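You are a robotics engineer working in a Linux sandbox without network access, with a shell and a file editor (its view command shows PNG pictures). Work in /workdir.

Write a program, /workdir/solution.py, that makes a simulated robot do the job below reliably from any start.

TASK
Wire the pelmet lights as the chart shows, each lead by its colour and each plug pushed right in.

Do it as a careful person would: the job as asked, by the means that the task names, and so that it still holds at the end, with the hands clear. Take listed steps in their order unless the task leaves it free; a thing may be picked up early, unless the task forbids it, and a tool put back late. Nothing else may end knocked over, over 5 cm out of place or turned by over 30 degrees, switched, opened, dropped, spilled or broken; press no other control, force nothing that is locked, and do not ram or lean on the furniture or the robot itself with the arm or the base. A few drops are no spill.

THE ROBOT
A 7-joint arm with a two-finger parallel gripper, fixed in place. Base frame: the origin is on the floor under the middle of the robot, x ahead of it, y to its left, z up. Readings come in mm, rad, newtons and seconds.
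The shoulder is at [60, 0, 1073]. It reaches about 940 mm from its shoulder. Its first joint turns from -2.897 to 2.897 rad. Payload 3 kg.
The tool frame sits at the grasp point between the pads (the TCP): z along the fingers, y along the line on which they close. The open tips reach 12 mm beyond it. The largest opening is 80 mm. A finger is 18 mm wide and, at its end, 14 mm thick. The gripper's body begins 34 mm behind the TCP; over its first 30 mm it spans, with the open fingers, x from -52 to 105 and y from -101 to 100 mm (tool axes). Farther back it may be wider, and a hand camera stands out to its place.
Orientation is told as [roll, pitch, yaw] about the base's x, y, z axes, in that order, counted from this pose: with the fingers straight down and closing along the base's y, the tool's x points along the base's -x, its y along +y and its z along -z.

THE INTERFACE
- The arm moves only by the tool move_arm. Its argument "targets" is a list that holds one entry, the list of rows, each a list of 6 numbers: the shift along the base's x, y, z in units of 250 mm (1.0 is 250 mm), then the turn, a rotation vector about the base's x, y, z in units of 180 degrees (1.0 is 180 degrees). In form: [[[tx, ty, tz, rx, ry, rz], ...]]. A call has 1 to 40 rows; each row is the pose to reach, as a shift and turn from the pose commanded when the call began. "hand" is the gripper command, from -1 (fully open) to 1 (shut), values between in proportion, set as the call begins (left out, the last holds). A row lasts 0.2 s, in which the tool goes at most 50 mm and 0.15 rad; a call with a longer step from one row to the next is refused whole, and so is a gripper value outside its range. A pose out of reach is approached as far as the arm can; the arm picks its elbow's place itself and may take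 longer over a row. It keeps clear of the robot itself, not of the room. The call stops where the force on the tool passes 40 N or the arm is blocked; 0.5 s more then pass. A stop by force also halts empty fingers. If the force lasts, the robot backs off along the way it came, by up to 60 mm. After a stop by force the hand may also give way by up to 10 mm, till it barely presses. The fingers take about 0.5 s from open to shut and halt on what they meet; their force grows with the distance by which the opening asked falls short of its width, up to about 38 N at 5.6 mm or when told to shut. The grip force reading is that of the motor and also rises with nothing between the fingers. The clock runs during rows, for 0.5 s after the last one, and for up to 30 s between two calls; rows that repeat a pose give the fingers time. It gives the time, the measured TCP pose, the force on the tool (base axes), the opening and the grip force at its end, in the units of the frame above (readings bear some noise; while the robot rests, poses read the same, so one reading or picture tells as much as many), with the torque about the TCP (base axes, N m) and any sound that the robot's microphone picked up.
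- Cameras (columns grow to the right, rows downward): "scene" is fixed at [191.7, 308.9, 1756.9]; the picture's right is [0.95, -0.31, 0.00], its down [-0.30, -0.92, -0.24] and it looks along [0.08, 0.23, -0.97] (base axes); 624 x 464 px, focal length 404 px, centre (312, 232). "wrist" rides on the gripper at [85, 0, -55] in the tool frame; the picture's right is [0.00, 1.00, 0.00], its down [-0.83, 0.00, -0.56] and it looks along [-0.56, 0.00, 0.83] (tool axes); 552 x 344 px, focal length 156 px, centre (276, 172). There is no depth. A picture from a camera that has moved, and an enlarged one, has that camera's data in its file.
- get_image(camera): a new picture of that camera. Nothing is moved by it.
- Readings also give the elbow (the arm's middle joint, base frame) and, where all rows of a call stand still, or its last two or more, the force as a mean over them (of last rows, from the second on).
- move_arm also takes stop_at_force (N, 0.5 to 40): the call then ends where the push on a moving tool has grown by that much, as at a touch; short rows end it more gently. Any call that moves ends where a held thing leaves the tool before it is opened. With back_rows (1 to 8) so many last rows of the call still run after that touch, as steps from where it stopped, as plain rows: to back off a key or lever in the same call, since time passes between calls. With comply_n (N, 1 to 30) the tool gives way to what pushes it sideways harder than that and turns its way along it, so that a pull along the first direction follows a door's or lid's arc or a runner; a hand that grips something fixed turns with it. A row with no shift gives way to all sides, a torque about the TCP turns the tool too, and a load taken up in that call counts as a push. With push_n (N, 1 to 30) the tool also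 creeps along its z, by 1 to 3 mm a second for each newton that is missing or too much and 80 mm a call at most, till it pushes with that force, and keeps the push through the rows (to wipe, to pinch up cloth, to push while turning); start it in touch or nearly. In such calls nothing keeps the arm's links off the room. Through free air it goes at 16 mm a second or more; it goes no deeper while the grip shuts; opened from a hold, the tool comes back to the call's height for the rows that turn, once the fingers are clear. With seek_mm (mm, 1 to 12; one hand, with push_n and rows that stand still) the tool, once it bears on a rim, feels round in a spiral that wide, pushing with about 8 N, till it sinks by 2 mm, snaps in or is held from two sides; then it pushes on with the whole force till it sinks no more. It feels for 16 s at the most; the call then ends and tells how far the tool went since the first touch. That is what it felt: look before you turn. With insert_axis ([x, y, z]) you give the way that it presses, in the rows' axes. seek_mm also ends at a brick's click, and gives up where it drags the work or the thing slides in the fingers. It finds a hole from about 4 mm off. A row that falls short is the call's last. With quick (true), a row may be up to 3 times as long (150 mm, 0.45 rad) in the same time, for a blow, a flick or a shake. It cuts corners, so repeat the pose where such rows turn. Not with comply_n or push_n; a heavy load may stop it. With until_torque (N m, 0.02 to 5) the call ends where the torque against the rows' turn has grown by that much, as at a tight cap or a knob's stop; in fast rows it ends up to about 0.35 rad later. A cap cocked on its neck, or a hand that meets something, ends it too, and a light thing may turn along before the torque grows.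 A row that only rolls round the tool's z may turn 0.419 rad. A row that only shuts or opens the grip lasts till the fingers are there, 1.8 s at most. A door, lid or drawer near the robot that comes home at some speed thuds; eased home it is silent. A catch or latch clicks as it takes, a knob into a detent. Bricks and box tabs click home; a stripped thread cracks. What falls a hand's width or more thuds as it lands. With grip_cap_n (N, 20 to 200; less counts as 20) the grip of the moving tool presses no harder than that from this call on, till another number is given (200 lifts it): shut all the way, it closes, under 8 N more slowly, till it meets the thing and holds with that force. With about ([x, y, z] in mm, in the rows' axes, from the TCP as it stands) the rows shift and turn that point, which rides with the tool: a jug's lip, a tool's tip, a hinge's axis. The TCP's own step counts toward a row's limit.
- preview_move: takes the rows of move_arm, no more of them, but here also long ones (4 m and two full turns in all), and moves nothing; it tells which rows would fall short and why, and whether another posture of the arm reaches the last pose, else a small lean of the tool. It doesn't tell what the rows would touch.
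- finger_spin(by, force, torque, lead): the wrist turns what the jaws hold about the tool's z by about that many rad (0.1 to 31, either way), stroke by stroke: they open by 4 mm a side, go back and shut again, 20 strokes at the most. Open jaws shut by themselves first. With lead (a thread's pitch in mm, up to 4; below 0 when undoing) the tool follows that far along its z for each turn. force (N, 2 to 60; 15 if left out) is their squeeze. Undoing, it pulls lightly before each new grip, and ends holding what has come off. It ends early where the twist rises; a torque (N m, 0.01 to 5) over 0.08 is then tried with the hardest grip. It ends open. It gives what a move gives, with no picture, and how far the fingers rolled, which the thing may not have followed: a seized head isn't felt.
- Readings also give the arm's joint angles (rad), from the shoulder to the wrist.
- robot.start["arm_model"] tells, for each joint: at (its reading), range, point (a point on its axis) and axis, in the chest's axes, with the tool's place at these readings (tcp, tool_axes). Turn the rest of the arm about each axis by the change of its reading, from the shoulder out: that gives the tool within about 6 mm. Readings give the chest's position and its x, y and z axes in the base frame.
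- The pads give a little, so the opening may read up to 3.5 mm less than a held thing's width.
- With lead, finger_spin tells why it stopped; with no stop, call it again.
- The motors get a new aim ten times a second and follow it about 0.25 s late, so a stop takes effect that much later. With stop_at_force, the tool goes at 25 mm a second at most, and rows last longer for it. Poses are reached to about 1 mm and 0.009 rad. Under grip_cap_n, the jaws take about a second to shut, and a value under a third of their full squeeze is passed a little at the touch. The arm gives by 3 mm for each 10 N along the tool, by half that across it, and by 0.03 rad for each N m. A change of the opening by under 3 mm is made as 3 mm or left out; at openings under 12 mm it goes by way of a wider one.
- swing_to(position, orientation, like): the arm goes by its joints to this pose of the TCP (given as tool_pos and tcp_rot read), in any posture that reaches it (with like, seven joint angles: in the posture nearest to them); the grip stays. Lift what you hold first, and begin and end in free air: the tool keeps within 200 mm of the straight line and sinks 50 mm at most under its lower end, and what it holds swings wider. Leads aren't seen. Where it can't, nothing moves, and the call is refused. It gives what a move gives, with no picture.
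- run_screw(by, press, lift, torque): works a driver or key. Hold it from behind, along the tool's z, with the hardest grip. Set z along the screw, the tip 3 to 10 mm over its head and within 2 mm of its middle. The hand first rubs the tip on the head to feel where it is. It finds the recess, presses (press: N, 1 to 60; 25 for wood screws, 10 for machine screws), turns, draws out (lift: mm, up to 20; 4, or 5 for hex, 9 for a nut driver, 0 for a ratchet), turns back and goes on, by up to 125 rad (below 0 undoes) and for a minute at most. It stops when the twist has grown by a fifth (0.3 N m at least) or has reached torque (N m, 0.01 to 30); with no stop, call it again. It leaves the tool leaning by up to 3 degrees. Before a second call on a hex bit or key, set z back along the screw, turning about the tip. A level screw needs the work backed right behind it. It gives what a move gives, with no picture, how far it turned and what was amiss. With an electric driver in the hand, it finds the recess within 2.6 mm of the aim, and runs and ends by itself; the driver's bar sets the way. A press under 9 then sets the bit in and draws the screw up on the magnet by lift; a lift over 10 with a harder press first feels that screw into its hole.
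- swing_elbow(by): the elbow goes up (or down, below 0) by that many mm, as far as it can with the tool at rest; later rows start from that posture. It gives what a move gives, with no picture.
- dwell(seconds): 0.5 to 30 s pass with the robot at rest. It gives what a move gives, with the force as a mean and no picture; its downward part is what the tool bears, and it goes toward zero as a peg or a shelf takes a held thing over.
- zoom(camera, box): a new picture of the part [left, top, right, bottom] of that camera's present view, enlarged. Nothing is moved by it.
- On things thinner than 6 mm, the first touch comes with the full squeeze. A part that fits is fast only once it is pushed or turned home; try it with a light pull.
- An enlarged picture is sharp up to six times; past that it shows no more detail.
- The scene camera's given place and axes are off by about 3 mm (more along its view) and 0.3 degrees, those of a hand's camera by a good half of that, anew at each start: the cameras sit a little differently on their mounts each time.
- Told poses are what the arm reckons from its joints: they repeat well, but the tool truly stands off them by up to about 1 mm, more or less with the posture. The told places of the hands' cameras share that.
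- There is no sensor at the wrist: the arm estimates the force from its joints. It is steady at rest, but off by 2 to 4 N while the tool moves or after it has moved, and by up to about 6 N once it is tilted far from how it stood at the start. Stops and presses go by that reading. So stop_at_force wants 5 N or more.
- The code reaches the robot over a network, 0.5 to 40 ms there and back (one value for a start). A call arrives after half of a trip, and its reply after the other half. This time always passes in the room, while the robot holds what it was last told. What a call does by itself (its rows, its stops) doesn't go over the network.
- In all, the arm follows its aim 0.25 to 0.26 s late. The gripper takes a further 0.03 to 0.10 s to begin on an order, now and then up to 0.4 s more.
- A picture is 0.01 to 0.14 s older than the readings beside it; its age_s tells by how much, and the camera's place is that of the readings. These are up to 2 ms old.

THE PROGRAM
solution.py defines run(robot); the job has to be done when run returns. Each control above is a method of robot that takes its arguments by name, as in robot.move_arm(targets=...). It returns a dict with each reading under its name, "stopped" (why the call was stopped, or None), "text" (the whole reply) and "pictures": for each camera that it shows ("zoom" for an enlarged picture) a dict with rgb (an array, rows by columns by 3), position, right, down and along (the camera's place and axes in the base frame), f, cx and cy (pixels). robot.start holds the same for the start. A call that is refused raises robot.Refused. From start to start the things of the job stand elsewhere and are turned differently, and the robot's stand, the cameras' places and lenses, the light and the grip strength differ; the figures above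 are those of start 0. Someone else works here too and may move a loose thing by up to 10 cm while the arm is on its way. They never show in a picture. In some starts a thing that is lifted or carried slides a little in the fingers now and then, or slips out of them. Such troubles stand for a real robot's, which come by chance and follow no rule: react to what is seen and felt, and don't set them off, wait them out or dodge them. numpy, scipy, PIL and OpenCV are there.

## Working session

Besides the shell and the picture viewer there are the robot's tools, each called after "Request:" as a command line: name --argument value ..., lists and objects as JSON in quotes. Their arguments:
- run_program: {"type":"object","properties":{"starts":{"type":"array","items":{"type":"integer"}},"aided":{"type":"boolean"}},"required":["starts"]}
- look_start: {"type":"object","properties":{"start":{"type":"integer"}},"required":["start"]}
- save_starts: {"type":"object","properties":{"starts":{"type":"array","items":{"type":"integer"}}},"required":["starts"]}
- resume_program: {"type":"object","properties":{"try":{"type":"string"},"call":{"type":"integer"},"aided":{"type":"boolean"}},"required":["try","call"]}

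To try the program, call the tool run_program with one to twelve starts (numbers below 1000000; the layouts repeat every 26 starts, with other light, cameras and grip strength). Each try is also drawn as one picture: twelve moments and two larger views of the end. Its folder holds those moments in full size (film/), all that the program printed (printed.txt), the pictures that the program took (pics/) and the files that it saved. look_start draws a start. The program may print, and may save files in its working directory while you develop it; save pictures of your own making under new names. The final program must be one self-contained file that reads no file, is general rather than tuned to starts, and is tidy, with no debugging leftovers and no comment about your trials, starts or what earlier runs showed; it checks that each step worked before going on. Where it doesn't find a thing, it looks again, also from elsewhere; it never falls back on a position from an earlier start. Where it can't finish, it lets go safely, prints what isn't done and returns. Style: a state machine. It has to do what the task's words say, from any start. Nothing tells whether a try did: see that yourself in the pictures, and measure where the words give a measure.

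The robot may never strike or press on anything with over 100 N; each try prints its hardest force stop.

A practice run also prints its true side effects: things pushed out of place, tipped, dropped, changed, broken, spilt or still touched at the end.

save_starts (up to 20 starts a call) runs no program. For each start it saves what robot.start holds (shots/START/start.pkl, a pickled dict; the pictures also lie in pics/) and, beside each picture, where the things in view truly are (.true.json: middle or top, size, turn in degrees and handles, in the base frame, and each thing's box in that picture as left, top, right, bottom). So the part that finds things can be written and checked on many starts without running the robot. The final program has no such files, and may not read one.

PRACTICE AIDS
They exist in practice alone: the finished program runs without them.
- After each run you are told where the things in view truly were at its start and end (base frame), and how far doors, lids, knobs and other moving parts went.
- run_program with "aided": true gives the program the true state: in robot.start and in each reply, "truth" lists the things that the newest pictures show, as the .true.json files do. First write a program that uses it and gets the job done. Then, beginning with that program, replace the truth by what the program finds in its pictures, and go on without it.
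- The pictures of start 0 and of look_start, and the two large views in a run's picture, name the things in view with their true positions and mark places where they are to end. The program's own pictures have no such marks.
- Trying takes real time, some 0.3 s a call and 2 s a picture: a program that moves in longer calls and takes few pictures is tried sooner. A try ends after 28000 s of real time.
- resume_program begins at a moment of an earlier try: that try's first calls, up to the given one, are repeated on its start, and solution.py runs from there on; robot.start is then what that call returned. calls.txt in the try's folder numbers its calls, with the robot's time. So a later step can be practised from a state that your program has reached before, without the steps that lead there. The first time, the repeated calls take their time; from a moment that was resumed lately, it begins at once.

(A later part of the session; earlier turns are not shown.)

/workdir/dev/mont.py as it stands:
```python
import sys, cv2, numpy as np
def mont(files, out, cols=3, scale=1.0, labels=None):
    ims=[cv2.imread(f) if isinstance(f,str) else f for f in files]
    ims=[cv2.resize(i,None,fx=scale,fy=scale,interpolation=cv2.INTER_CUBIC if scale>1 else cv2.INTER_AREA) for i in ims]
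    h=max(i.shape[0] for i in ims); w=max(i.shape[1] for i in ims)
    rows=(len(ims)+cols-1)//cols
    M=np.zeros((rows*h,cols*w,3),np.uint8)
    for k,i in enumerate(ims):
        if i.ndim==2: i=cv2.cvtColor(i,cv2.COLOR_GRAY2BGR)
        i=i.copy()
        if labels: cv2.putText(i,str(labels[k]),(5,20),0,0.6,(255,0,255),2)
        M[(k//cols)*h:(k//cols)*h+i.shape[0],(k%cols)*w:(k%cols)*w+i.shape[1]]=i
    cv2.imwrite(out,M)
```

```bash
cd /workdir; cat src/p3*.py src/p4*.py src/p5*.py
```

```text
# ----------------------------------------------------------------------------------------- pictures

class View:
    """A picture with its camera, told in a frame."""

    def __init__(self, picture, frame):
        self.rgb = np.ascontiguousarray(picture["rgb"])
        self.at = frame.from_base(picture["position"])
        self.axes = np.array([picture["right"], picture["down"], picture["along"]]) @ frame.axes
        self.focal, self.centre = picture["f"], np.array([picture["cx"], picture["cy"]]) - 0.5

    def corrected(self, error):
        """The same picture, its camera shifted and turned in its own axes by the six numbers."""
        view = copy(self)
        view.at = self.at + error[:3] @ self.axes
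        view.axes = Rotation.from_rotvec(error[3:]).as_matrix() @ self.axes
        return view

    def told_in(self, origin, axes):
        """The same picture, told in a frame with this origin and these axes."""
        view = copy(self)
        view.at, view.axes = (self.at - origin) @ axes, self.axes @ axes
        return view

    def project(self, points):
        local = (points - self.at) @ self.axes.T
        return self.centre + self.focal * local[..., :2] / np.maximum(local[..., 2:], 1e-3)

    def rays(self, pixels):
        flat = (np.asarray(pixels, float) - self.centre) / self.focal
        return unit(flat @ self.axes[:2] + self.axes[2])

    def on_plane(self, pixels, axis, level):
        """Where the pixels' rays meet the plane on which coordinate `axis` is `level`."""
        rays = self.rays(pixels)
        return self.at + rays * ((level - self.at[axis]) / rays[..., axis])[..., None]

    def sample(self, image, points):
        """The image's values at the points (rows by columns by 3); 0 outside the picture."""
        pixels = np.clip(self.project(points), -9, 9999).astype(np.float32)
        return cv2.remap(image, pixels[..., 0], pixels[..., 1], cv2.INTER_LINEAR)

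    def box_around(self, points):
        """The part of the picture that holds the points, in the picture's shape, for enlarging."""
        size = np.array(self.rgb.shape[1::-1], float)
        pixels = np.clip(self.project(points) + 0.5, 0, size)
        low, high = pixels.min(0), pixels.max(0)
        half = size / 2 * np.clip(((high - low) / size).max(), 1 / 6, 1)
        middle = np.clip((low + high) / 2, half, size - half)
        return [float(v) for v in np.r_[middle - half, middle + half]]


def hue_saturation_value(rgb, blur=0.6):
    """Hue in degrees, saturation from 0 to 1, value from 0 to 255."""
    return cv2.split(cv2.cvtColor(cv2.GaussianBlur(rgb.astype(np.float32), (0, 0), blur), cv2.COLOR_RGB2HSV))


def plane(corner, across, down, width, height, step):
    """A sheet of points (rows by columns by 3), to see a flat thing square on."""
    a, d = np.meshgrid(np.arange(0, width, step), np.arange(0, height, step))
    return corner + a[..., None] * across + d[..., None] * down


# ------------------------------------------------------------------------- the board and its chart

def board_pattern():
    """Places on and around the board: what shows there, and how much that speaks for the board."""
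    on = np.concatenate([np.linspace(a + 10, b - 10, 2 + (b - a) // 35) for a, b in MODULES])
    gaps = [-365, -263, -114, 112, 138, 232, 262, 365]
    bare = np.r_[-385, -360, -260:141:40, 247, 360, 385]
    return (("white", 1.0, np.r_[grid(on, [10, 28], [101]), grid(on, [0], [40])]),
            ("white", -1.0, np.r_[grid(gaps, [30], [101]), grid(on, [-14], [20])]),
            ("wood", 1.0, np.r_[grid(bare, [38], [120, 150]), grid(bare, [46], [165])]),
            ("wood", -0.5, np.r_[grid([-412, 412], [38], [120, 150]), grid(bare[3:-4], [70], [178])]),
            ("green", 0.5, grid(bare, [-60], [0])))


def find_board(view):
    """The board's frame, roughly, from a picture from above (base frame), and a score up to 2.5."""
    hue, saturation, value = hue_saturation_value(view.rgb)
    masks = {"white": (saturation < 0.18) & (value > 105),
             "wood": (hue > 20) & (hue < 49) & (saturation > 0.43) & (value > 40),
             "green": (hue > 90) & (hue < 180) & (saturation > 0.16)}
    if not masks["wood"].any():
        return Frame(), 0.0
    soft = {name: cv2.GaussianBlur(mask.astype(np.float32), (0, 0), 1.5) for name, mask in masks.items()}
    pattern = board_pattern()

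    def score(origins, yaw):
        origins = np.c_[origins, np.full(len(origins), BENCH_HEIGHT)][:, None]
        return sum(weight * view.sample(soft[name], origins + Frame(yaw=yaw).to_base(points)).mean(1)
                   for name, weight, points in pattern)

    wood = view.on_plane(np.argwhere(masks["wood"])[:, ::-1], 2, BENCH_HEIGHT + 135)
    wood = 12 * np.unique(np.round(wood[:, :2] / 12), axis=0)
    guesses = []
    for yaw in rad(np.arange(-180, 180, 3)):
        origins = wood - 38 * towards(yaw + FACING)[:2]
        scores = score(origins, yaw)
        guesses.append((scores.max(), *origins[scores.argmax()], 300 * yaw))
    simplex = max(guesses)[1:] + np.r_[np.zeros((1, 3)), 6 * np.eye(3)]
    best = minimize(lambda v: -score(v[None, :2], v[2] / 300)[0], simplex[0], method="Nelder-Mead",
                    options={"initial_simplex": simplex, "xatol": 0.2})
    return Frame([*best.x[:2], BENCH_HEIGHT], best.x[2] / 300), -best.fun


def grey(view):
    return view.rgb.astype(np.float32).mean(2)


def hole_contrast(view, points, rim=7.5):
    """How much each point of the faces looks like a dark hole with white all round it."""
    image = grey(view)
    ring = np.min([view.sample(image, points + rim * (np.cos(a) * X + np.sin(a) * Z))
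                   for a in rad(np.arange(0, 360, 45))], 0)
    return np.maximum(ring - view.sample(image, points), 0) / (ring + 30)


def find_hole(view, guess, reach, rim=7.5):
    """The middle of the hole near the guess, in the plane of the faces; None if it doesn't show."""
    near = plane(guess - reach * (X + Z), X, Z, 2 * reach, 2 * reach, 0.5)
    contrast = hole_contrast(view, near, rim)
    if contrast.max() < 0.25:
        return None
    middle = near[contrast > 0.8 * contrast.max()].mean(0)
    for _ in range(2):
        patch = plane(middle - 6.5 * (X + Z), X, Z, 13.1, 13.1, 0.25)
        shade = view.sample(grey(view), patch)
        dark = np.clip((0.8 * np.percentile(shade, 75) - shade) / np.percentile(shade, 75), 0, 0.4)
        dark *= np.linalg.norm(patch - middle, axis=2) < rim - 1
        if not 12 < dark.sum() / 0.4 / 16 < 70:
            return None
        middle = (patch * dark[..., None]).sum((0, 1)) / dark.sum()
    return middle


def sockets_moved(by):
    """The sockets of a board that is shifted and a little turned (x, y, z, turn)."""
    return by[..., None, :3] + SOCKETS + by[..., None, 3:] * SOCKETS[:, :1] * Y


def locate_sockets(views):
    """How the board stands in the frame (shift, turn) and how the camera sits on its mount, or None."""
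    near = np.arange(-20, 21, 2.5)
    guesses = grid(near, near, near[2:-2], rad([-1, -0.5, 0, 0.5, 1]))
    guess = guesses[sum(hole_contrast(view, sockets_moved(guesses)).sum(1) for view in views).argmax()]
    sights = []
    for view in views:
        holes = {k: find_hole(view, point, 5) for k, point in enumerate(sockets_moved(guess))}
        holes = {k: view.project(hole) for k, hole in holes.items() if hole is not None}
        if holes:
            sights.append((view, list(holes), np.array(list(holes.values()))))
    seen = [k for _, ks, _ in sights for k in ks]
    if len(set(seen)) < len(SOCKETS) or len(seen) < 1.5 * len(SOCKETS):
        return None

    def misses(v):
        true_views = [(view.corrected(v[4:]), ks, pixels) for view, ks, pixels in sights]
        rays = [np.cross(sockets_moved(v[:4])[ks] - view.at, view.rays(pixels)) for view, ks, pixels in true_views]
        return np.r_[np.vstack(rays).ravel(), v[4:7] / 4, v[7:] / rad(0.25)]

    fit = least_squares(misses, np.r_[guess, np.zeros(6)], loss="soft_l1", x_scale="jac")
    return (fit.x[:4], fit.x[4:]) if np.percentile(np.abs(fit.fun), 95) < 2 else None


CHART_UP = unit(CHART_TOP - CHART_FOOT)
CHART_SHEET = plane(CHART_TOP - 250 * X, X, -CHART_UP, 500, 310, 1.0)


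def read_chart(view):
    """The colour that the chart gives each socket, from left to right, or None.

    The chart draws the sockets in one row, spaced as on the board, each as a dot in its lead's colour.
    """
    hue, saturation, value = hue_saturation_value(view.sample(view.rgb, CHART_SHEET))
    paper = cv2.dilate(value, np.ones((21, 21)))
    tinted = (saturation > 0.35) & (value > 0.3 * paper)
    inks = {"black": (value < 0.55 * paper) & ~tinted, "red": tinted & ((hue < 20) | (hue > 335)),
            "blue": tinted & (hue > 195) & (hue < 250), "yellow": tinted & (hue > 30) & (hue < 65)}
    ink = np.stack([inks[colour] for colour in COLOURS], -1).astype(np.float32)
    dots = cv2.GaussianBlur(ink, (0, 0), 3) - cv2.GaussianBlur(ink, (0, 0), 7)
    rows = grid(np.arange(225, 276), np.arange(60, 200), np.arange(0.5, 0.65, 0.004))
    columns = np.round(rows[:, :1] + rows[:, 2:] * SOCKETS[:, 0]).astype(int)
    found = cv2.dilate(dots, np.ones((5, 3)))[rows[:, 1:2].astype(int), columns]
    best = found[np.log(np.maximum(found.max(2), 0.01)).sum(1).argmax()]
    colours = [COLOURS[n] for n in best.argmax(1)]
    return colours if best.max(1).min() > 0.15 and sorted(colours) == sorted(2 * COLOURS) else None

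# ------------------------------------------------------------------------------ plugs in pictures

def blurred(image, sigma):
    return cv2.GaussianBlur(image.astype(np.float32), (0, 0), sigma)


def disc(radius):
    return cv2.getStructuringElement(cv2.MORPH_ELLIPSE, (2 * radius + 1, 2 * radius + 1))


def widened(mask, radius):
    return cv2.dilate(mask.astype(np.uint8), disc(radius)) > 0


def mean_around(image, where, sigma):
    """The image's local mean over the pixels `where`."""
    return ((blurred(image * where, sigma) + 1e-3 * (image * where).sum() / (where.sum() + 1))
            / (blurred(where, sigma) + 1e-3))


def lead_masks(rgb):
    """Where each lead's colour shows, where the green table does, and where a pin may glint."""
    hue, saturation, value = hue_saturation_value(rgb)
    chroma = saturation * value
    tinted = (saturation > 0.45) & (value > 28) & (chroma > 0.42 * cv2.dilate(chroma, disc(2)))
    masks = {"red": tinted & ((hue < 24) | (hue > 335)), "blue": tinted & (hue > 192) & (hue < 250),
             "yellow": tinted & (hue > 36) & (hue < 68)}
    coloured = masks["red"] | masks["blue"] | masks["yellow"]
    red, green, blue = cv2.split(blurred(rgb, 0.6))
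    greenness = green - (red + blue) / 2
    masks["table"] = (hue > 85) & (hue < 185) & (greenness > 0.12 * green + 2)
    light, tint = (image / (mean_around(image, masks["table"], 9) + 1) for image in (green, greenness))
    masks["black"] = ~widened(coloured, 2) & (tint + 0.5 * light < 0.8) & (light < 1.3)
    masks["pin"] = ~coloured & (light > 1.3) & (greenness < 0.12 * green)
    return masks


@dataclass(frozen=True, eq=False)
class Plug:
    """A plug: the middle of its body, where its pin points, and how far the pin is raised."""
    colour: str
    at: np.ndarray
    heading: float
    pitch: float = 0.0

    def point(self, along):
        return self.at + along * (np.cos(self.pitch) * towards(self.heading) + np.sin(self.pitch) * Z)

    def surroundings(self, reach):
        return self.at + grid([-reach, reach], [-reach, reach], [-reach / 2, reach / 2])


ROUNDING = 2.0


def body_edges():
    """Points on the edges of the plug's body, less its rounding; each edge's direction and its corner."""
    half = np.array([SHOULDER, PLUG_HALF_WIDTH, PLUG_HALF_WIDTH]) - ROUNDING
    rows = []
    for axis, count in ((0, 8), (1, 4), (2, 4)):
        direction = np.eye(3)[axis]
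        for corner in np.insert(grid([-1, 1], [-1, 1]), axis, 0, axis=1):
            rows += [(half * (corner + t * direction), direction, corner) for t in np.linspace(-1, 1, count)]
    return np.array(rows).transpose(1, 0, 2)


BODY_EDGES = body_edges()


def outline_match(view, mask, poses, margin):
    """For each pose (x, y, z, heading, pitch), the share of the body's outline that bounds the mask."""
    points, directions, corners = BODY_EDGES
    axes = Rotation.from_euler("ZY", poses[:, 3:] * [1, -1]).as_matrix()
    rays = unit(points - (view.at - poses[:, None, :3]) @ axes)
    normals = np.cross(rays, directions)
    weights = np.linalg.norm(normals, axis=2)
    normals *= (np.sign((normals * corners).sum(2)) / (weights + 1e-6))[..., None]
    weights *= (normals * corners).min(2) > -0.02
    inside, outside = (view.sample(mask, poses[:, None, :3] + (points + r * normals) @ axes.transpose(0, 2, 1))
                       for r in (ROUNDING - margin, ROUNDING + margin))
    return (weights * inside * (1 - outside)).sum(1) / weights.sum(1)


def fit_plug(sights, guess, spread):
    """The plug near the guess whose outline fits the (view, mask) pairs best, and how well (up to 1).

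    `spread` holds the first steps of the search: along the plug, across it, up, turning and pitching.
    """
    pose = np.r_[guess.at, guess.heading, guess.pitch]
    steps = grid(*[[0, -s, s] if s else [0] for s in spread])
    steps[:, :3] = Frame(yaw=guess.heading).to_base(steps[:, :3])
    for scale, margin in ((1, 2.4), (0.5, 1.6), (0.25, 1.0), (0.1, 0.6)):
        soft = [(view, blurred(mask, 0.5 * margin * view.focal / np.linalg.norm(view.at - guess.at)))
                for view, mask in sights]
        for _ in range(6):
            poses = pose + scale * steps
            scores = np.mean([outline_match(view, mask, poses, margin) for view, mask in soft], 0)
            pose = poses[scores.argmax()]
            if scores.argmax() == 0:
                break
    match = min(outline_match(view, mask.astype(np.float32), pose[None], 1.8)[0] for view, mask in sights)
    return Plug(guess.colour, pose[:3], *pose[3:]), match


def right_way_round(plug, view, masks):
    """The plug with its pin ahead and its cable behind, and how plainly these show (up to 3)."""
    def share(name, end, first, last, wide):
        cuts = np.array([end.point(along) + np.linspace(-wide, wide, 9)[:, None] * towards(end.heading + FACING)
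                         for along in np.linspace(first, last, 8)])
        return view.sample(masks[name].astype(np.float32), cuts).max(1).mean()

    ends = [plug, replace(plug, heading=plug.heading + np.pi, pitch=-plug.pitch)]
    signs = [share("pin", end, 16, 24, 2) + share(end.colour, end, -19, -28, 5) + share(end.colour, end, -28, -38, 10)
             for end in ends]
    return ends[np.argmax(signs)], abs(signs[0] - signs[1])


# ------------------------------------------------------------------------------ the table from above

MAP_CORNER = np.array([-470.0, -350.0, 3.0])
MAP = plane(MAP_CORNER, X, Y, 920, 362, 1.0)


def on_map(image, points):
    """The values of a map (1 mm to a pixel) at the points; 0 outside it."""
    cells = np.round(points[..., :2] - MAP_CORNER[:2]).astype(int)
    within = np.all((cells >= 0) & (cells < image.shape[::-1]), -1)
    return image[cells[..., 1] * within, cells[..., 0] * within] * within


def patches(at, heading, along, across):
    """For each place and heading, a patch of points (places by points by 3)."""
    offsets = grid(along, across)
    return (at[:, None] + offsets[:, :1] * towards(heading)[:, None]
            + offsets[:, 1:] * towards(heading + FACING)[:, None])


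def body_templates():
    """For each heading: a filter that answers to a plug's body, but less to a wider heap."""
    offsets = plane(-18 * (X + Y), X, Y, 37, 37, 1.0)
    for heading in rad(np.arange(0, 180, 15)):
        along, across = np.abs(offsets @ towards(heading)), np.abs(offsets @ towards(heading + FACING))
        body, beside = (along < 12) & (across < 6), (along < 12) & (across > 11) & (across < 14)
        yield heading, (body / body.sum() - 0.3 * beside / beside.sum()).astype(np.float32)


class Survey:
    """The table as the views from above show it: a map of each lead, and its loose plugs."""

    def __init__(self, views, plugs_in):
        self.views, self.plugs_in = views, plugs_in
        self.masks = [lead_masks(view.rgb) for view in views]
        layers = [self._layers(view, masks) for view, masks in zip(views, self.masks)]
        nearest = np.argmin([np.abs(MAP[..., 0] - view.at[0]) for view in views], 0)
        self.maps = {name: np.choose(nearest, [layer[name] for layer in layers]) for name in layers[0]}
        self.table = self._table_top()
        self.maps = {name: layer & self.table for name, layer in self.maps.items()}
        self.edge_distance = cv2.distanceTransform(np.pad(self.table, ((1, 0), (1, 1))).astype(np.uint8),
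                                                   cv2.DIST_L2, 5)[1:, 1:-1]
        self.traces = {}
        self.plugs = {colour: self._find_plugs(colour) for colour in COLOURS}

    @staticmethod
    def _layers(view, masks):
        layers = {name: view.sample(mask.astype(np.float32), MAP) > 0.5 for name, mask in masks.items()}
        others = widened(layers["red"] | layers["blue"] | layers["yellow"] | layers["pin"], 3)
        green = view.sample(blurred(view.rgb[..., 1], 0.5), MAP)
        light = np.minimum(green / (mean_around(green, layers["table"] & ~others, 12) + 1), 1)
        light[others] = 0
        thin = light < 0.76 * cv2.morphologyEx(light, cv2.MORPH_CLOSE, disc(5))
        layers["black"] |= thin & ~others
        chroma = np.ptp(view.sample(view.rgb.astype(np.float32), MAP), axis=2)
        layers["vivid"] = np.any([layers[colour] & (chroma > 0.72 * cv2.dilate(chroma * layers[colour], disc(7)))
                                  for colour in COLOURS[1:]], 0)
        return layers

    def _table_top(self):
        green = cv2.morphologyEx(self.maps["table"].astype(np.uint8), cv2.MORPH_OPEN, disc(6))
        if not green.any():
            raise Trouble("the table does not show")
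        top = cv2.fillConvexPoly(np.zeros_like(green), cv2.convexHull(cv2.findNonZero(green)), 1)
        return cv2.erode(top, disc(2)) > 0

    def nearest_view(self, point):
        return int(np.argmin([abs(view.at[0] - point[0]) for view in self.views]))

    def outline(self, plug, margin):
        """The part of the map that the plug covers, as the nearest view sees it."""
        body = Frame(plug.at, plug.heading).to_base(grid(*[[-h, h] for h in (SHOULDER, 7, 7)]))
        view = self.views[self.nearest_view(plug.at)]
        corners = view.on_plane(view.project(np.vstack([body, plug.point(PIN_TIP), plug.point(RELIEF_END)])), 2, 3)
        hull = cv2.convexHull(np.round(corners - MAP_CORNER)[:, :2].astype(np.int32))
        return widened(cv2.fillConvexPoly(np.zeros(MAP.shape[:2], np.uint8), hull, 1), margin)

    def _find_plugs(self, colour):
        seated = self.seated(colour)
        mask = self.maps[colour].copy()
        for plug in seated:
            mask &= ~self.outline(plug, 5)
        headings, filters = zip(*body_templates())
        answers = np.array([cv2.filter2D(mask.astype(np.float32), -1, f) for f in filters])
        best, found = answers.max(0), []
        for _ in range(5):
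            cell = np.unravel_index(best.argmax(), best.shape)
            if best[cell] < 0.6:
                break
            guess = Plug(colour, MAP[cell] + 4 * Z, headings[answers[:, cell[0], cell[1]].argmax()])
            n = self.nearest_view(guess.at)
            plug, match = fit_plug([(self.views[n], self.masks[n][colour])], guess, (2, 2, 0, rad(8), 0))
            best[self.outline(guess, 4)] = 0
            if match > 0.45 and all(np.linalg.norm(plug.at - other.at) > 12 for _, other in found):
                plug, sure = right_way_round(plug, self.views[n], self.masks[n])
                found.append((match + 0.1 * sure, plug))
        return [plug for _, plug in sorted(found, key=lambda f: -f[0])][:2 - len(seated)]

    def others(self, colour):
        return np.any([self.maps[c] for c in COLOURS if c != colour], 0)

    def trace(self, plug, step=6.0, beams=150):
        """The cable's course from the plug on: places and headings, `step` apart, as far as it shows."""
        if plug in self.traces:
            return self.traces[plug]
        own = np.clip(1.5 * blurred(self.maps[plug.colour], 1.2), 0, 1)
        worth = np.maximum(2 * own - 1, np.where(widened(self.others(plug.colour), 4) | ~self.table, -0.15, -1))
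        worth = np.pad(worth[:-1], ((0, 1), (0, 0))) + 0.15
        view = self.views[self.nearest_view(plug.at)]
        start = view.on_plane(view.project(plug.point(RELIEF_END)), 2, 3)
        turns = rad(np.array([0, -6, 6, -13, 13, -22, 22, -33, 33]))
        paths, scores, best = np.array([[[*start, plug.heading + np.pi]]]), np.zeros(1), (0.0, None)
        for _ in range(int(CABLE_LENGTH / step)):
            headings = paths[:, -1, 3:] + turns
            ahead = paths[:, -1, None, :3] + step * towards(headings)
            gain = sum(on_map(worth, ahead - back * towards(headings)) - 0.15 for back in (0, step / 2)) / 2
            totals = (scores[:, None] + gain - 2.5 * turns ** 2).ravel()
            ends = np.c_[ahead.reshape(-1, 3), headings.ravel()]
            order = np.argsort(-totals)
            _, distinct = np.unique(np.round(ends[order] / [2, 2, 1, 0.2]), axis=0, return_index=True)
            keep = order[np.sort(distinct)[:beams]]
            paths, scores = np.concatenate([paths[keep // len(turns)], ends[keep, None]], 1), totals[keep]
            if scores[0] > best[0] or best[1] is None:
                best = scores[0], paths[0]
        return self.traces.setdefault(plug, best[1])

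    def seated(self, colour):
        return [plug for plug in self.plugs_in.values() if plug.colour == colour]

    def courses(self, colour):
        """The lead's course from each loose end on, as far as it lies on the table.

        Gives the end's plug (None if it is hidden) and rows of a place, the heading away from that
        plug, and the distance from it along the lead.
        """
        def measured(path, unseen=0.0):
            course = np.c_[path, unseen - RELIEF_END + 6.0 * np.arange(len(path))]
            return course[course[:, 4] < LEAD_LENGTH - 170]

        plugs, seated = self.plugs[colour], self.seated(colour)
        courses = [(plug, measured(self.trace(plug))) for plug in plugs]
        if len(plugs) + len(seated) < 2 and self.maps[colour].any():
            middle = MAP[np.unravel_index((self.maps[colour] * self.edge_distance).argmax(), MAP.shape[:2])]
            starts = plugs + seated or [Plug(colour, middle - RELIEF_END * towards(a), a) for a in np.arange(0, 6, 0.5)]
            path = max((self.trace(start) for start in starts), key=len)[::-1] + [0, 0, 0, np.pi]
            course = measured(path, np.clip(CABLE_LENGTH - 6.0 * len(path), 0, 150))
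            courses.append((None, course[:max(len(path) - 25, 0)] if seated else course))
        return [(plug, course) for plug, course in courses if len(course) > 1]

    def length_under(self, plug, others):
        """How much of the lead has to slide out from under the other leads if this plug is lifted.

        A coloured cable pales where another crosses over it; the black one lies under where the other doesn't.
        """
        path = self.trace(plug)
        cuts = patches(path[:, :3], path[:, 3], np.arange(-5, 1), np.arange(-4, 5)).reshape(-1, 9, 3)
        hidden = ~on_map(self.maps[plug.colour] & (self.maps["vivid"] | (plug.colour == "black")), cuts).any(1)
        lengths = [0.0]
        for other in others:
            if plug.colour == "black":
                covered = on_map(self.maps[other] & self.maps["vivid"], cuts[:, 3:6]).all(1)
            else:
                covered = on_map(widened(self.maps[other], 8 if other == "black" else 1), cuts[:, 4])
            lengths += list(LEAD_LENGTH - np.flatnonzero(hidden & covered))
        return max(lengths)
```

```bash
cd /workdir; cat src/p6*.py; cat dev/lg.sh; cat dev/ed.py; cat dev/sv.py
```

```text
# ----------------------------------------------------------------------------------------- planning

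HOVER = 70.0
STIFF_LENGTH = 66.0  # held this near its plug, a cable carries the plug without sagging much
TIP = np.array([GRIP_BEHIND_MIDDLE + PIN_TIP, 0, -GRIP_ABOVE_AXIS]) @ Pose(0, 0.0, LEAN).axes


@dataclass(frozen=True, eq=False)
class Grip:
    """A place to take hold of a lead: on the plug itself, or on the cable `slack` behind its middle.

    The hand faces the way the plug points, or with `reverse` the other way, and is turned from that
    by `twist`. The fingers turn the lead by that much as they shut.
    """
    colour: str
    pose: Pose
    opening: float
    twist: float
    reverse: bool
    plug: Plug = None
    slack: float = 0.0

    @property
    def to_plug(self):
        return self.pose.heading + np.pi * self.reverse

    @property
    def way_out(self):
        """The first shift after the fingers have shut, which brings the plug out from under the modules."""
        reach = self.pose.at[1] + (min(self.slack, STIFF_LENGTH) + PIN_TIP) * max(np.sin(self.to_plug), 0)
        return np.array([0, -np.clip(reach + 30, 0, 90), 8])


@dataclass(frozen=True, eq=False)
class Plan:
    """A grip, the waypoints that lift and then carry the lead, and the socket, if it goes into one."""
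    grip: Grip
    lift: list
    carry: list
    socket: int = None


def plug_grip(plug, twist=0.0, lean=LEAN, reverse=False):
    """`lean` is counted against the plug: where its pin dips, the hand stands more upright."""
    heading, pitch = plug.heading + twist + np.pi * reverse, -plug.pitch if reverse else plug.pitch
    offset = np.array([-GRIP_BEHIND_MIDDLE * lean / LEAN, 0, GRIP_ABOVE_AXIS if lean else 5.6])
    pose = Pose(plug.at + Rotation.from_euler("ZY", [heading, -pitch]).apply(offset), heading, min(lean + pitch, rad(29)))
    pose = pose.at_height(max(pose.at[2], fingertip_height(pose.lean) + 0.6))
    return Grip(plug.colour, pose, 24 + 28 * abs(np.sin(twist)), twist, reverse, plug)


def cable_grip(colour, place, twist, lean, reverse):
    """`place` is a row of a course."""
    heading = place[3] + np.pi + twist + np.pi * reverse
    at = np.r_[place[:2], fingertip_height(lean)]
    opening = 12 + (4.5 + 18 * abs(np.sin(twist))) / np.cos(twist)
    return Grip(colour, Pose(at, heading, lean), opening, twist, reverse, slack=place[4])


def socket_pose(hole, gap, lean=LEAN, roll=0.0, tip=TIP):
    """The hand's pose with the pin's tip `gap` before the hole; `tip` is told in the tool's axes."""
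    pose = Pose(np.zeros(3), FACING, lean, roll)
    return pose.shifted(hole - gap * Y - pose.axes @ tip)


def socket_roll(arm, k):
    """The least roll with which the hand reaches the socket, or None."""
    for roll in rad([0, 7, -7, 14, -14, 20, -20, 26, -26]):
        poses = [socket_pose(SOCKETS[k] + up * Z, gap, LEAN, roll) for gap, up in ((-20, 0), (-10, 0), (14, 0), (14, 50))]
        if arm.posture(poses[0]) is not None and all(arm.fits(pose, 26, 0) for pose in poses[1:]):
            return roll
    return None


def aloft(at, height):
    """A pose for carrying. The higher it is, the more the hand leans back, which the arm's reach asks for."""
    return Pose(np.r_[at[:2], height], FACING, np.interp(height, [220, 600], [LEAN, rad(62)]))


def arc(spot, end, hang):
    """Points by which a lead that hangs over the spot is laid out from there, the hand going to `end`."""
    line = end - spot
    level, share = np.linalg.norm(line[:2]), np.linspace(0, 1, 6)[1:-1, None]
    angle, radius = share * np.arctan2(level, line[2]), 0.93 * hang * (1 - share) + np.linalg.norm(line) * share
    return spot + radius * (np.sin(angle) * line * [1, 1, 0] / level + np.cos(angle) * Z)


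def distance_to(mask):
    return cv2.distanceTransform((~mask).astype(np.uint8), cv2.DIST_L2, 5)


def stroke(points, width):
    """The part of the map under a line through the points."""
    line = np.round(points[:, :2] - MAP_CORNER[:2]).astype(np.int32)
    return cv2.polylines(np.zeros(MAP.shape[:2], np.uint8), [line], False, 1, width) > 0


class Planner:
    """Weighs the ways to take hold of a lead in a survey, and where to bring it.

    A lead that is dragged knots with the others. So it is lifted clear of the table, and its free plug
    is set down on a bare spot, before the held plug goes to its socket.
    """

    def __init__(self, arm, survey, tried):
        self.arm, self.survey, self.tried = arm, survey, tried
        self.leads = np.any([survey.maps[colour] for colour in COLOURS], 0)

    # Where to take hold

    def _used(self, at, heading):
        """How often the hand was near these poses already, to no good."""
        return sum((np.linalg.norm((at - p.at)[..., :2], axis=-1) < 20) * (0.6 + 0.4 * np.cos(heading - p.heading) ** 8)
                   for p in self.tried)

    def _grip_cost(self, grip, room):
        """0 where the fingers have ample room, above 1 where they would meet something."""
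        wide = grip.opening / 2 + 15
        zone = patches(grip.pose.at[None], np.array([grip.pose.heading]),
                       np.linspace(-10, 10, 8) + 8 * np.sin(grip.pose.lean), np.linspace(-wide, wide, 25))
        nearness = on_map(1 - np.minimum(room / 5, 1), zone)
        return nearness.max() + 20 * np.mean(nearness == 1) + self._used(grip.pose.at, grip.pose.heading)

    def _workable(self, grip):
        arm = self.arm
        return arm.fits(grip.pose, grip.opening, 5) and arm.way_to(grip.pose, grip.opening) is not None

    def _plug_grips(self, plug, twists, leans, ways):
        room = distance_to(self.leads & ~self.survey.outline(plug, 3) & ~stroke(self.survey.trace(plug)[:3], 10))
        grips = [plug_grip(plug, twist, lean, reverse) for twist in twists for lean in leans for reverse in ways]
        return [(self._grip_cost(grip, room) + abs(grip.twist), grip) for grip in grips]

    def grip_to_plug_in(self, plug, limit):
        """The cost of the best grip from which the plug can be plugged in, and that grip; or None."""
        grips = self._plug_grips(plug, rad([0, 12, -12, 24, -24, 33, -33]), [LEAN], [False])
        return next((g for g in sorted(grips, key=lambda g: g[0]) if g[0] < limit and self._workable(g[1])), None)

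    def grips_to_move(self, colour, plug, course):
        """Grips near a loose end that the hand can make, the best first."""
        leans = rad([0, 25, -25])
        grips = self._plug_grips(plug, rad([0, 18, -18, 35, -35]), leans, [False, True]) if plug else []
        for n in np.flatnonzero(on_map(widened(self.survey.maps[colour], 1), course))[1::2]:
            room = distance_to(self.leads & ~stroke(course[max(n - 6, 0):n + 7], 11))
            for twist, lean, reverse in grid(rad([0, 20, -20, 38, -38, 55, -55]), leans, [0, 1]):
                grip = cable_grip(colour, course[n], twist, lean, bool(reverse))
                effort = 0.3 + grip.slack / 150 + 0.4 * (grip.slack > STIFF_LENGTH) + twist ** 2 + 0.2 * abs(lean)
                inwards = np.sin(grip.to_plug) > np.sin(grip.to_plug - twist) + 0.1
                grips.append((effort + 0.3 * inwards + self._grip_cost(grip, room), grip))
        return ((cost, grip) for cost, grip in sorted(grips, key=lambda g: g[0]) if self._workable(grip))

    # Where to set a plug down

    def _spots(self, lying, plugs, headings, costs, doubt):
        """The numbers of the spots from which a plug could be taken well, the best first.

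        `lying` maps what is in the way, and the plug may come to lie about `doubt` from its spot.
        """
        near = 1 - np.minimum(distance_to(lying) / 25, 1)
        along, across = np.linspace(-20 - 2 * doubt, 20 + doubt, 9), np.linspace(-28 - doubt / 2, 28 + doubt / 2, 7)
        crowd = on_map(near, patches(plugs, headings, along, across))
        rim = on_map(self.survey.edge_distance, plugs) - 45 - doubt
        costs = costs + crowd.max(1) + 4 * crowd.mean(1) + np.clip(-rim / 15, 0, None) + self._used(plugs, headings)
        costs += np.clip(-np.sin(headings) - 0.3, 0, None)
        for n in np.argsort(costs)[:min(np.isfinite(costs).sum(), 1500)]:
            poses = [plug_grip(Plug("", plugs[n], headings[n] + off)).pose for off in rad([0, -12, 12])]
            if all(self.arm.room.hand_clearance(pose.shifted(doubt / 2 * Y), 30) > 15 for pose in poses) and all(
                    self.arm.posture(pose.shifted(up * Z)) is not None for pose in poses for up in (0, HOVER)):
                yield n

    # Whole plans

    def _lift(self, grip):
        """Waypoints that peel the lead off the table, as far as a plug of it that is in allows; or None."""
        seated, start = self.survey.seated(grip.colour), grip.pose.shifted(grip.way_out)
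        middle = MAP[self.survey.maps[grip.colour]].mean(0)
        height = max(LEAD_LENGTH - grip.slack, grip.slack) + 35
        if seated:
            middle, height = np.array([0.65 * seated[0].at[0] + 0.35 * middle[0], -170]), 380 - 0.6 * grip.slack
        for share in (1, 0.7, 0.4):
            over = np.array([share * np.clip(middle[0], -300, 300), np.clip(middle[1], -200, -150)])
            way = self.arm.way_to(aloft(over, min(height, 280)), 15, start=start, height=75)
            if way and self.arm.way_is_clear([way[-1], aloft(over, height)], 15):
                return [*way, aloft(over, height)]
        return None

    def plan_to_plug_in(self, grip, sockets):
        """The plan that brings the plug before one of the sockets, or None."""
        lift = self._lift(grip)
        for k in sorted(sockets, key=lambda k: -abs(SOCKETS[k, 0])):
            if lift is None or socket_roll(self.arm, k) is None:
                continue
            end = aloft(SOCKETS[k] - 90 * Y, 140)
            if self.survey.seated(grip.colour):
                return Plan(grip, lift, [end], k)
            plugs = grid(np.arange(-380, 401, 20), np.arange(-260, -109, 15), [7])
            line = plugs - end.at
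            taut = np.linalg.norm(line, axis=1) / LEAD_LENGTH
            costs = np.where((taut > 0.6) & (taut < 0.88), 4 * np.abs(taut - 0.8), np.inf)
            spots = self._spots(self.survey.others(grip.colour), plugs, np.arctan2(line[:, 1], line[:, 0]), costs, 35)
            for n in islice(spots, 12):
                points = [np.r_[plugs[n, :2], lift[-1].at[2]], *arc(plugs[n], end.at, LEAD_LENGTH)]
                carry = [*(aloft(point, point[2]) for point in points), end]
                if self.arm.way_is_clear([lift[-1], *carry], 15):
                    log("spot", plugs[n], taut[n])
                    return Plan(grip, lift, carry, k)
        return None

    def plan_to_move(self, colour, plug, course, on_top):
        """The plan that lays the lead so that one of its plugs is easy to take, or None."""
        grips = islice(self.grips_to_move(colour, plug, course), 5)
        return next(filter(None, (self._plan_to_lay(grip, on_top) for _, grip in grips)), None)

    def _plan_to_lay(self, grip, on_top):
        """A free lead that lies on top and is held near its plug is only shifted. Of any other free lead
        the longer end is laid out, and of a lead that is plugged in the loose end.
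        """
        seated = self.survey.seated(grip.colour)
        shift = on_top and not seated and grip.slack <= STIFF_LENGTH
        far_end = not shift and not seated and grip.slack < LEAD_LENGTH / 2
        hang = LEAD_LENGTH - grip.slack if far_end else grip.slack
        lift = [] if shift else self._lift(grip)
        if lift is None:
            return None
        spots = grid(np.arange(-380, 401, 20), np.arange(-270, -89, 20), [7], rad(np.arange(0, 360, 15)))
        plugs, headings = spots[:, :3], spots[:, 3]
        hands = plugs - (0.92 if far_end else 1) * hang * towards(headings)
        costs = np.where((on_map(self.survey.edge_distance, hands) > 20 + 40 * far_end) & (hands[:, 1] < -70), 0, np.inf)
        if far_end:
            costs += np.clip(-190 - (hands + plugs)[:, 1] / 2, 0, None) / 50
        if shift:
            turn = np.abs(wrap(headings - grip.to_plug + grip.twist))
            costs += 0.5 * turn + np.linalg.norm(hands - grip.pose.at, axis=1) / 200
        for plug in seated:
            line = hands - plug.point(-100)
            taut = np.linalg.norm(line, axis=1) / (LEAD_LENGTH - grip.slack - 100)
            bend = np.abs(wrap(headings - np.arctan2(line[:, 1], line[:, 0])))
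            costs += np.where(taut < 0.9, 1.5 * (1 - taut) + bend, np.inf)
        doubt = 0 if hang <= STIFF_LENGTH else 35
        for n in islice(self._spots(self.survey.others(grip.colour), plugs, headings, costs, doubt), 12):
            for lean in (grip.pose.lean, 0.0)[:1 + (grip.slack > 0)]:
                heading = headings[n] + np.pi * (grip.reverse != far_end)
                end = Pose(np.r_[hands[n, :2], fingertip_height(lean) + 1.5], heading, lean)
                carry = self._way_down(lift[-1] if lift else grip.pose.shifted(grip.way_out), plugs[n], end, hang)
                if carry:
                    log("spot", plugs[n], np.degrees(headings[n]), "hang", hang, "shift", shift)
                    return Plan(grip, lift, carry)
        return None

    def _way_down(self, start, spot, end, hang):
        """Waypoints that set the plug on the spot and the hand at `end`, drawing the cable straight; or None."""
        if hang <= STIFF_LENGTH:
            down = [end.shifted(14 * Z + 0.3 * (spot - end.at) * [1, 1, 0]), end]
        else:
            points = [spot + (hang + 30) * Z, *arc(spot, end.at, hang)]
            down = [aloft(p, p[2]) if p[2] > 300 else replace(end, at=p + 15 * Z) for p in points] + [end]
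        way = self.arm.way_to(down[0], 15, start=start, height=75)
        if way and self.arm.way_is_clear([*down, end.shifted(HOVER * Z)], 26):
            return way + down[1:]
        return None
#!/bin/bash
# usage: lg.sh run_start [from to]
grep -vE "option|FRAME|CAM|\['blue|SURVEY" /workdir/runs/$1/log.txt | sed -E 's/move_arm stopped in row [0-9]+: //; s/the force on the tool changed by as much as was asked.*tool got/felt/' | cut -c1-${4:-130} | sed -n "${2:-1},${3:-400}p"
def sub(f,a,b,cnt=1):
    f='/workdir/src/'+f if not f.startswith('/') else f
    s=open(f).read(); assert a in s,(f,a); open(f,'w').write(s.replace(a,b,cnt))
def between(f,a,b,new):
    f='/workdir/src/'+f
    s=open(f).read(); i=s.index(a); j=s.index(b,i) if b else len(s); open(f,'w').write(s[:i]+new+s[j:])
import sys,glob,cv2
sys.path.insert(0,'/workdir/dev')
from mont import mont
d=glob.glob(f'/workdir/runs/{sys.argv[1]}')[0]
fs=sorted(glob.glob(d+'/s[0-9]*.png'))
a,b=(int(sys.argv[2]),int(sys.argv[3])) if len(sys.argv)>2 else (1,99)
fs=fs[a-1:b]
mont(fs,'/workdir/dev/m0.png',3 if len(fs)>6 else 2,0.66 if len(fs)>6 else 0.9,labels=[f[-6:-4] for f in fs])
```

Request:
run_program --starts '[0,13,15,18]' --aided true

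```text
start 0: the program ran to its end; ended at 875 s after 396 calls; force stops 0; side effects: none; picture: runs/016_start0/film.png
truly, at the start (base frame, mm): black lead middle [561.0, 509.0, 743.0]; black plug middle [402.0, 521.0, 747.0], turned -76.0 degrees; black plug middle [412.0, 566.0, 747.0], turned 79.0 degrees; red lead middle [63.0, 521.0, 744.0]; red plug middle [187.0, 413.0, 747.0], turned 171.0 degrees; red plug middle [203.0, 457.0, 747.0], turned -40.0 degrees; blue lead middle [458.0, 397.0, 743.0]; blue plug middle [303.0, 363.0, 747.0], turned -95.0 degrees; blue plug middle [300.0, 409.0, 747.0], turned -80.0 degrees; yellow lead middle [169.0, 506.0, 743.0]; yellow plug middle [324.0, 538.0, 747.0], turned 108.0 degrees; yellow plug middle [310.0, 582.0, 747.0], turned 115.0 degrees
truly, at the end (base frame, mm): black lead middle [212.0, 468.0, 758.0]; black plug middle [165.0, 619.0, 790.0], turned 80.0 degrees; black plug middle [256.0, 620.0, 790.0], turned 82.0 degrees; red lead middle [408.0, 471.0, 762.0]; red plug middle [302.0, 619.0, 789.0], turned 89.0 degrees; red plug middle [510.0, 619.0, 789.0], turned 96.0 degrees; blue lead middle [183.0, 492.0, 760.0]; blue plug middle [348.0, 619.0, 789.0], turned -62.0 degrees; blue plug middle [15.0, 619.0, 789.0], turned 49.0 degrees; yellow lead middle [472.0, 498.0, 763.0]; yellow plug middle [635.0, 620.0, 790.0], turned -44.0 degrees; yellow plug middle [394.0, 620.0, 790.0], turned 99.0 degrees; wiring chart middle [321.0, 805.0, 1013.0], turned -1.0 degrees; heart board middle [845.0, 525.0, 824.0], turned 0.0 degrees; fir board middle [845.0, 465.0, 824.0], turned 0.0 degrees; heart board middle [845.0, 585.0, 824.0], turned 0.0 degrees

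start 13: the program ran to its end; ended at 920 s after 423 calls; force stops 0; side effects: none; picture: runs/016_start13/film.png
truly, at the start (base frame, mm): black lead middle [595.0, 549.0, 743.0]; black plug middle [438.0, 576.0, 747.0], turned -81.0 degrees; black plug middle [452.0, 619.0, 747.0], turned 74.0 degrees; red lead middle [126.0, 441.0, 743.0]; red plug middle [269.0, 372.0, 747.0], turned -5.0 degrees; red plug middle [284.0, 415.0, 747.0], turned -164.0 degrees; blue lead middle [580.0, 360.0, 742.0]; blue plug middle [434.0, 423.0, 747.0], turned 64.0 degrees; blue plug middle [458.0, 463.0, 747.0], turned 54.0 degrees; yellow lead middle [106.0, 535.0, 743.0]; yellow plug middle [265.0, 529.0, 747.0], turned -138.0 degrees; yellow plug middle [260.0, 574.0, 747.0], turned 32.0 degrees
truly, at the end (base frame, mm): black lead middle [174.0, 482.0, 760.0]; black plug middle [165.0, 620.0, 790.0], turned 180.0 degrees; black plug middle [256.0, 619.0, 790.0], turned 98.0 degrees; red lead middle [396.0, 484.0, 758.0]; red plug middle [302.0, 619.0, 789.0], turned -93.0 degrees; red plug middle [510.0, 619.0, 790.0], turned -82.0 degrees; blue lead middle [181.0, 494.0, 764.0]; blue plug middle [348.0, 620.0, 790.0], turned 0.0 degrees; blue plug middle [15.0, 620.0, 790.0], turned -101.0 degrees; yellow lead middle [517.0, 486.0, 778.0]; yellow plug middle [635.0, 620.0, 790.0], turned -99.0 degrees; yellow plug middle [394.0, 620.0, 790.0], turned 177.0 degrees; wiring chart middle [318.0, 802.0, 1013.0], turned 0.0 degrees

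start 15: the program ran to its end; ended at 907 s after 472 calls; force stops 1, the hardest at 40 N; side effects: pl blue lead a is still touched; picture: runs/016_start15/film.png
truly, at the start (base frame, mm): black lead middle [655.0, 93.0, 743.0]; black plug middle [550.0, 213.0, 747.0], turned -120.0 degrees; black plug middle [588.0, 238.0, 747.0], turned 35.0 degrees; red lead middle [316.0, 351.0, 743.0]; red plug middle [432.0, 236.0, 747.0], turned 105.0 degrees; red plug middle [453.0, 278.0, 747.0], turned -66.0 degrees; blue lead middle [576.0, 61.0, 743.0]; blue plug middle [448.0, 156.0, 747.0], turned -144.0 degrees; blue plug middle [481.0, 189.0, 747.0], turned -130.0 degrees; yellow lead middle [304.0, 455.0, 743.0]; yellow plug middle [440.0, 388.0, 747.0], turned -33.0 degrees; yellow plug middle [467.0, 422.0, 747.0], turned 167.0 degrees; wiring chart middle [731.0, 483.0, 1013.0], turned -45.0 degrees
truly, at the end (base frame, mm): black lead middle [405.0, 333.0, 758.0]; black plug middle [484.0, 463.0, 789.0], turned 50.0 degrees; black plug middle [548.0, 398.0, 790.0], turned 46.0 degrees; blue lead middle [412.0, 361.0, 767.0]; blue plug middle [363.0, 546.0, 793.0], turned -124.0 degrees; blue plug middle [613.0, 333.0, 790.0], turned -80.0 degrees; yellow lead middle [507.0, 199.0, 752.0]; yellow plug middle [692.0, 56.0, 747.0], turned 39.0 degrees; wiring chart middle [731.0, 483.0, 1013.0], turned -45.0 degrees

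start 18: the program ran to its end; ended at 970 s after 461 calls; force stops 0; side effects: none; picture: runs/016_start18/film.png
truly, at the start (base frame, mm): black lead middle [593.0, 571.0, 743.0]; black plug middle [450.0, 530.0, 747.0], turned -133.0 degrees; black plug middle [430.0, 571.0, 747.0], turned -173.0 degrees; red lead middle [93.0, 389.0, 743.0]; red plug middle [262.0, 385.0, 747.0], turned -175.0 degrees; red plug middle [236.0, 427.0, 747.0], turned -136.0 degrees; blue lead middle [533.0, 437.0, 743.0]; blue plug middle [385.0, 380.0, 747.0], turned -86.0 degrees; blue plug middle [374.0, 425.0, 747.0], turned -72.0 degrees; yellow lead middle [77.0, 479.0, 743.0]; yellow plug middle [216.0, 558.0, 747.0], turned 17.0 degrees; yellow plug middle [187.0, 593.0, 747.0], turned 128.0 degrees
truly, at the end (base frame, mm): black lead middle [190.0, 466.0, 764.0]; black plug middle [165.0, 619.0, 789.0], turned 94.0 degrees; black plug middle [256.0, 618.0, 789.0], turned 180.0 degrees; red lead middle [399.0, 483.0, 758.0]; red plug middle [510.0, 620.0, 790.0], turned 0.0 degrees; red plug middle [302.0, 619.0, 790.0], turned 8.0 degrees; blue lead middle [184.0, 489.0, 760.0]; blue plug middle [16.0, 619.0, 789.0], turned 83.0 degrees; blue plug middle [348.0, 620.0, 790.0], turned 103.0 degrees; yellow lead middle [479.0, 531.0, 764.0]; yellow plug middle [394.0, 620.0, 790.0], turned 0.0 degrees; yellow plug middle [635.0, 619.0, 789.0], turned 90.0 degrees; wiring chart middle [319.0, 805.0, 1013.0], turned 0.0 degrees
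```

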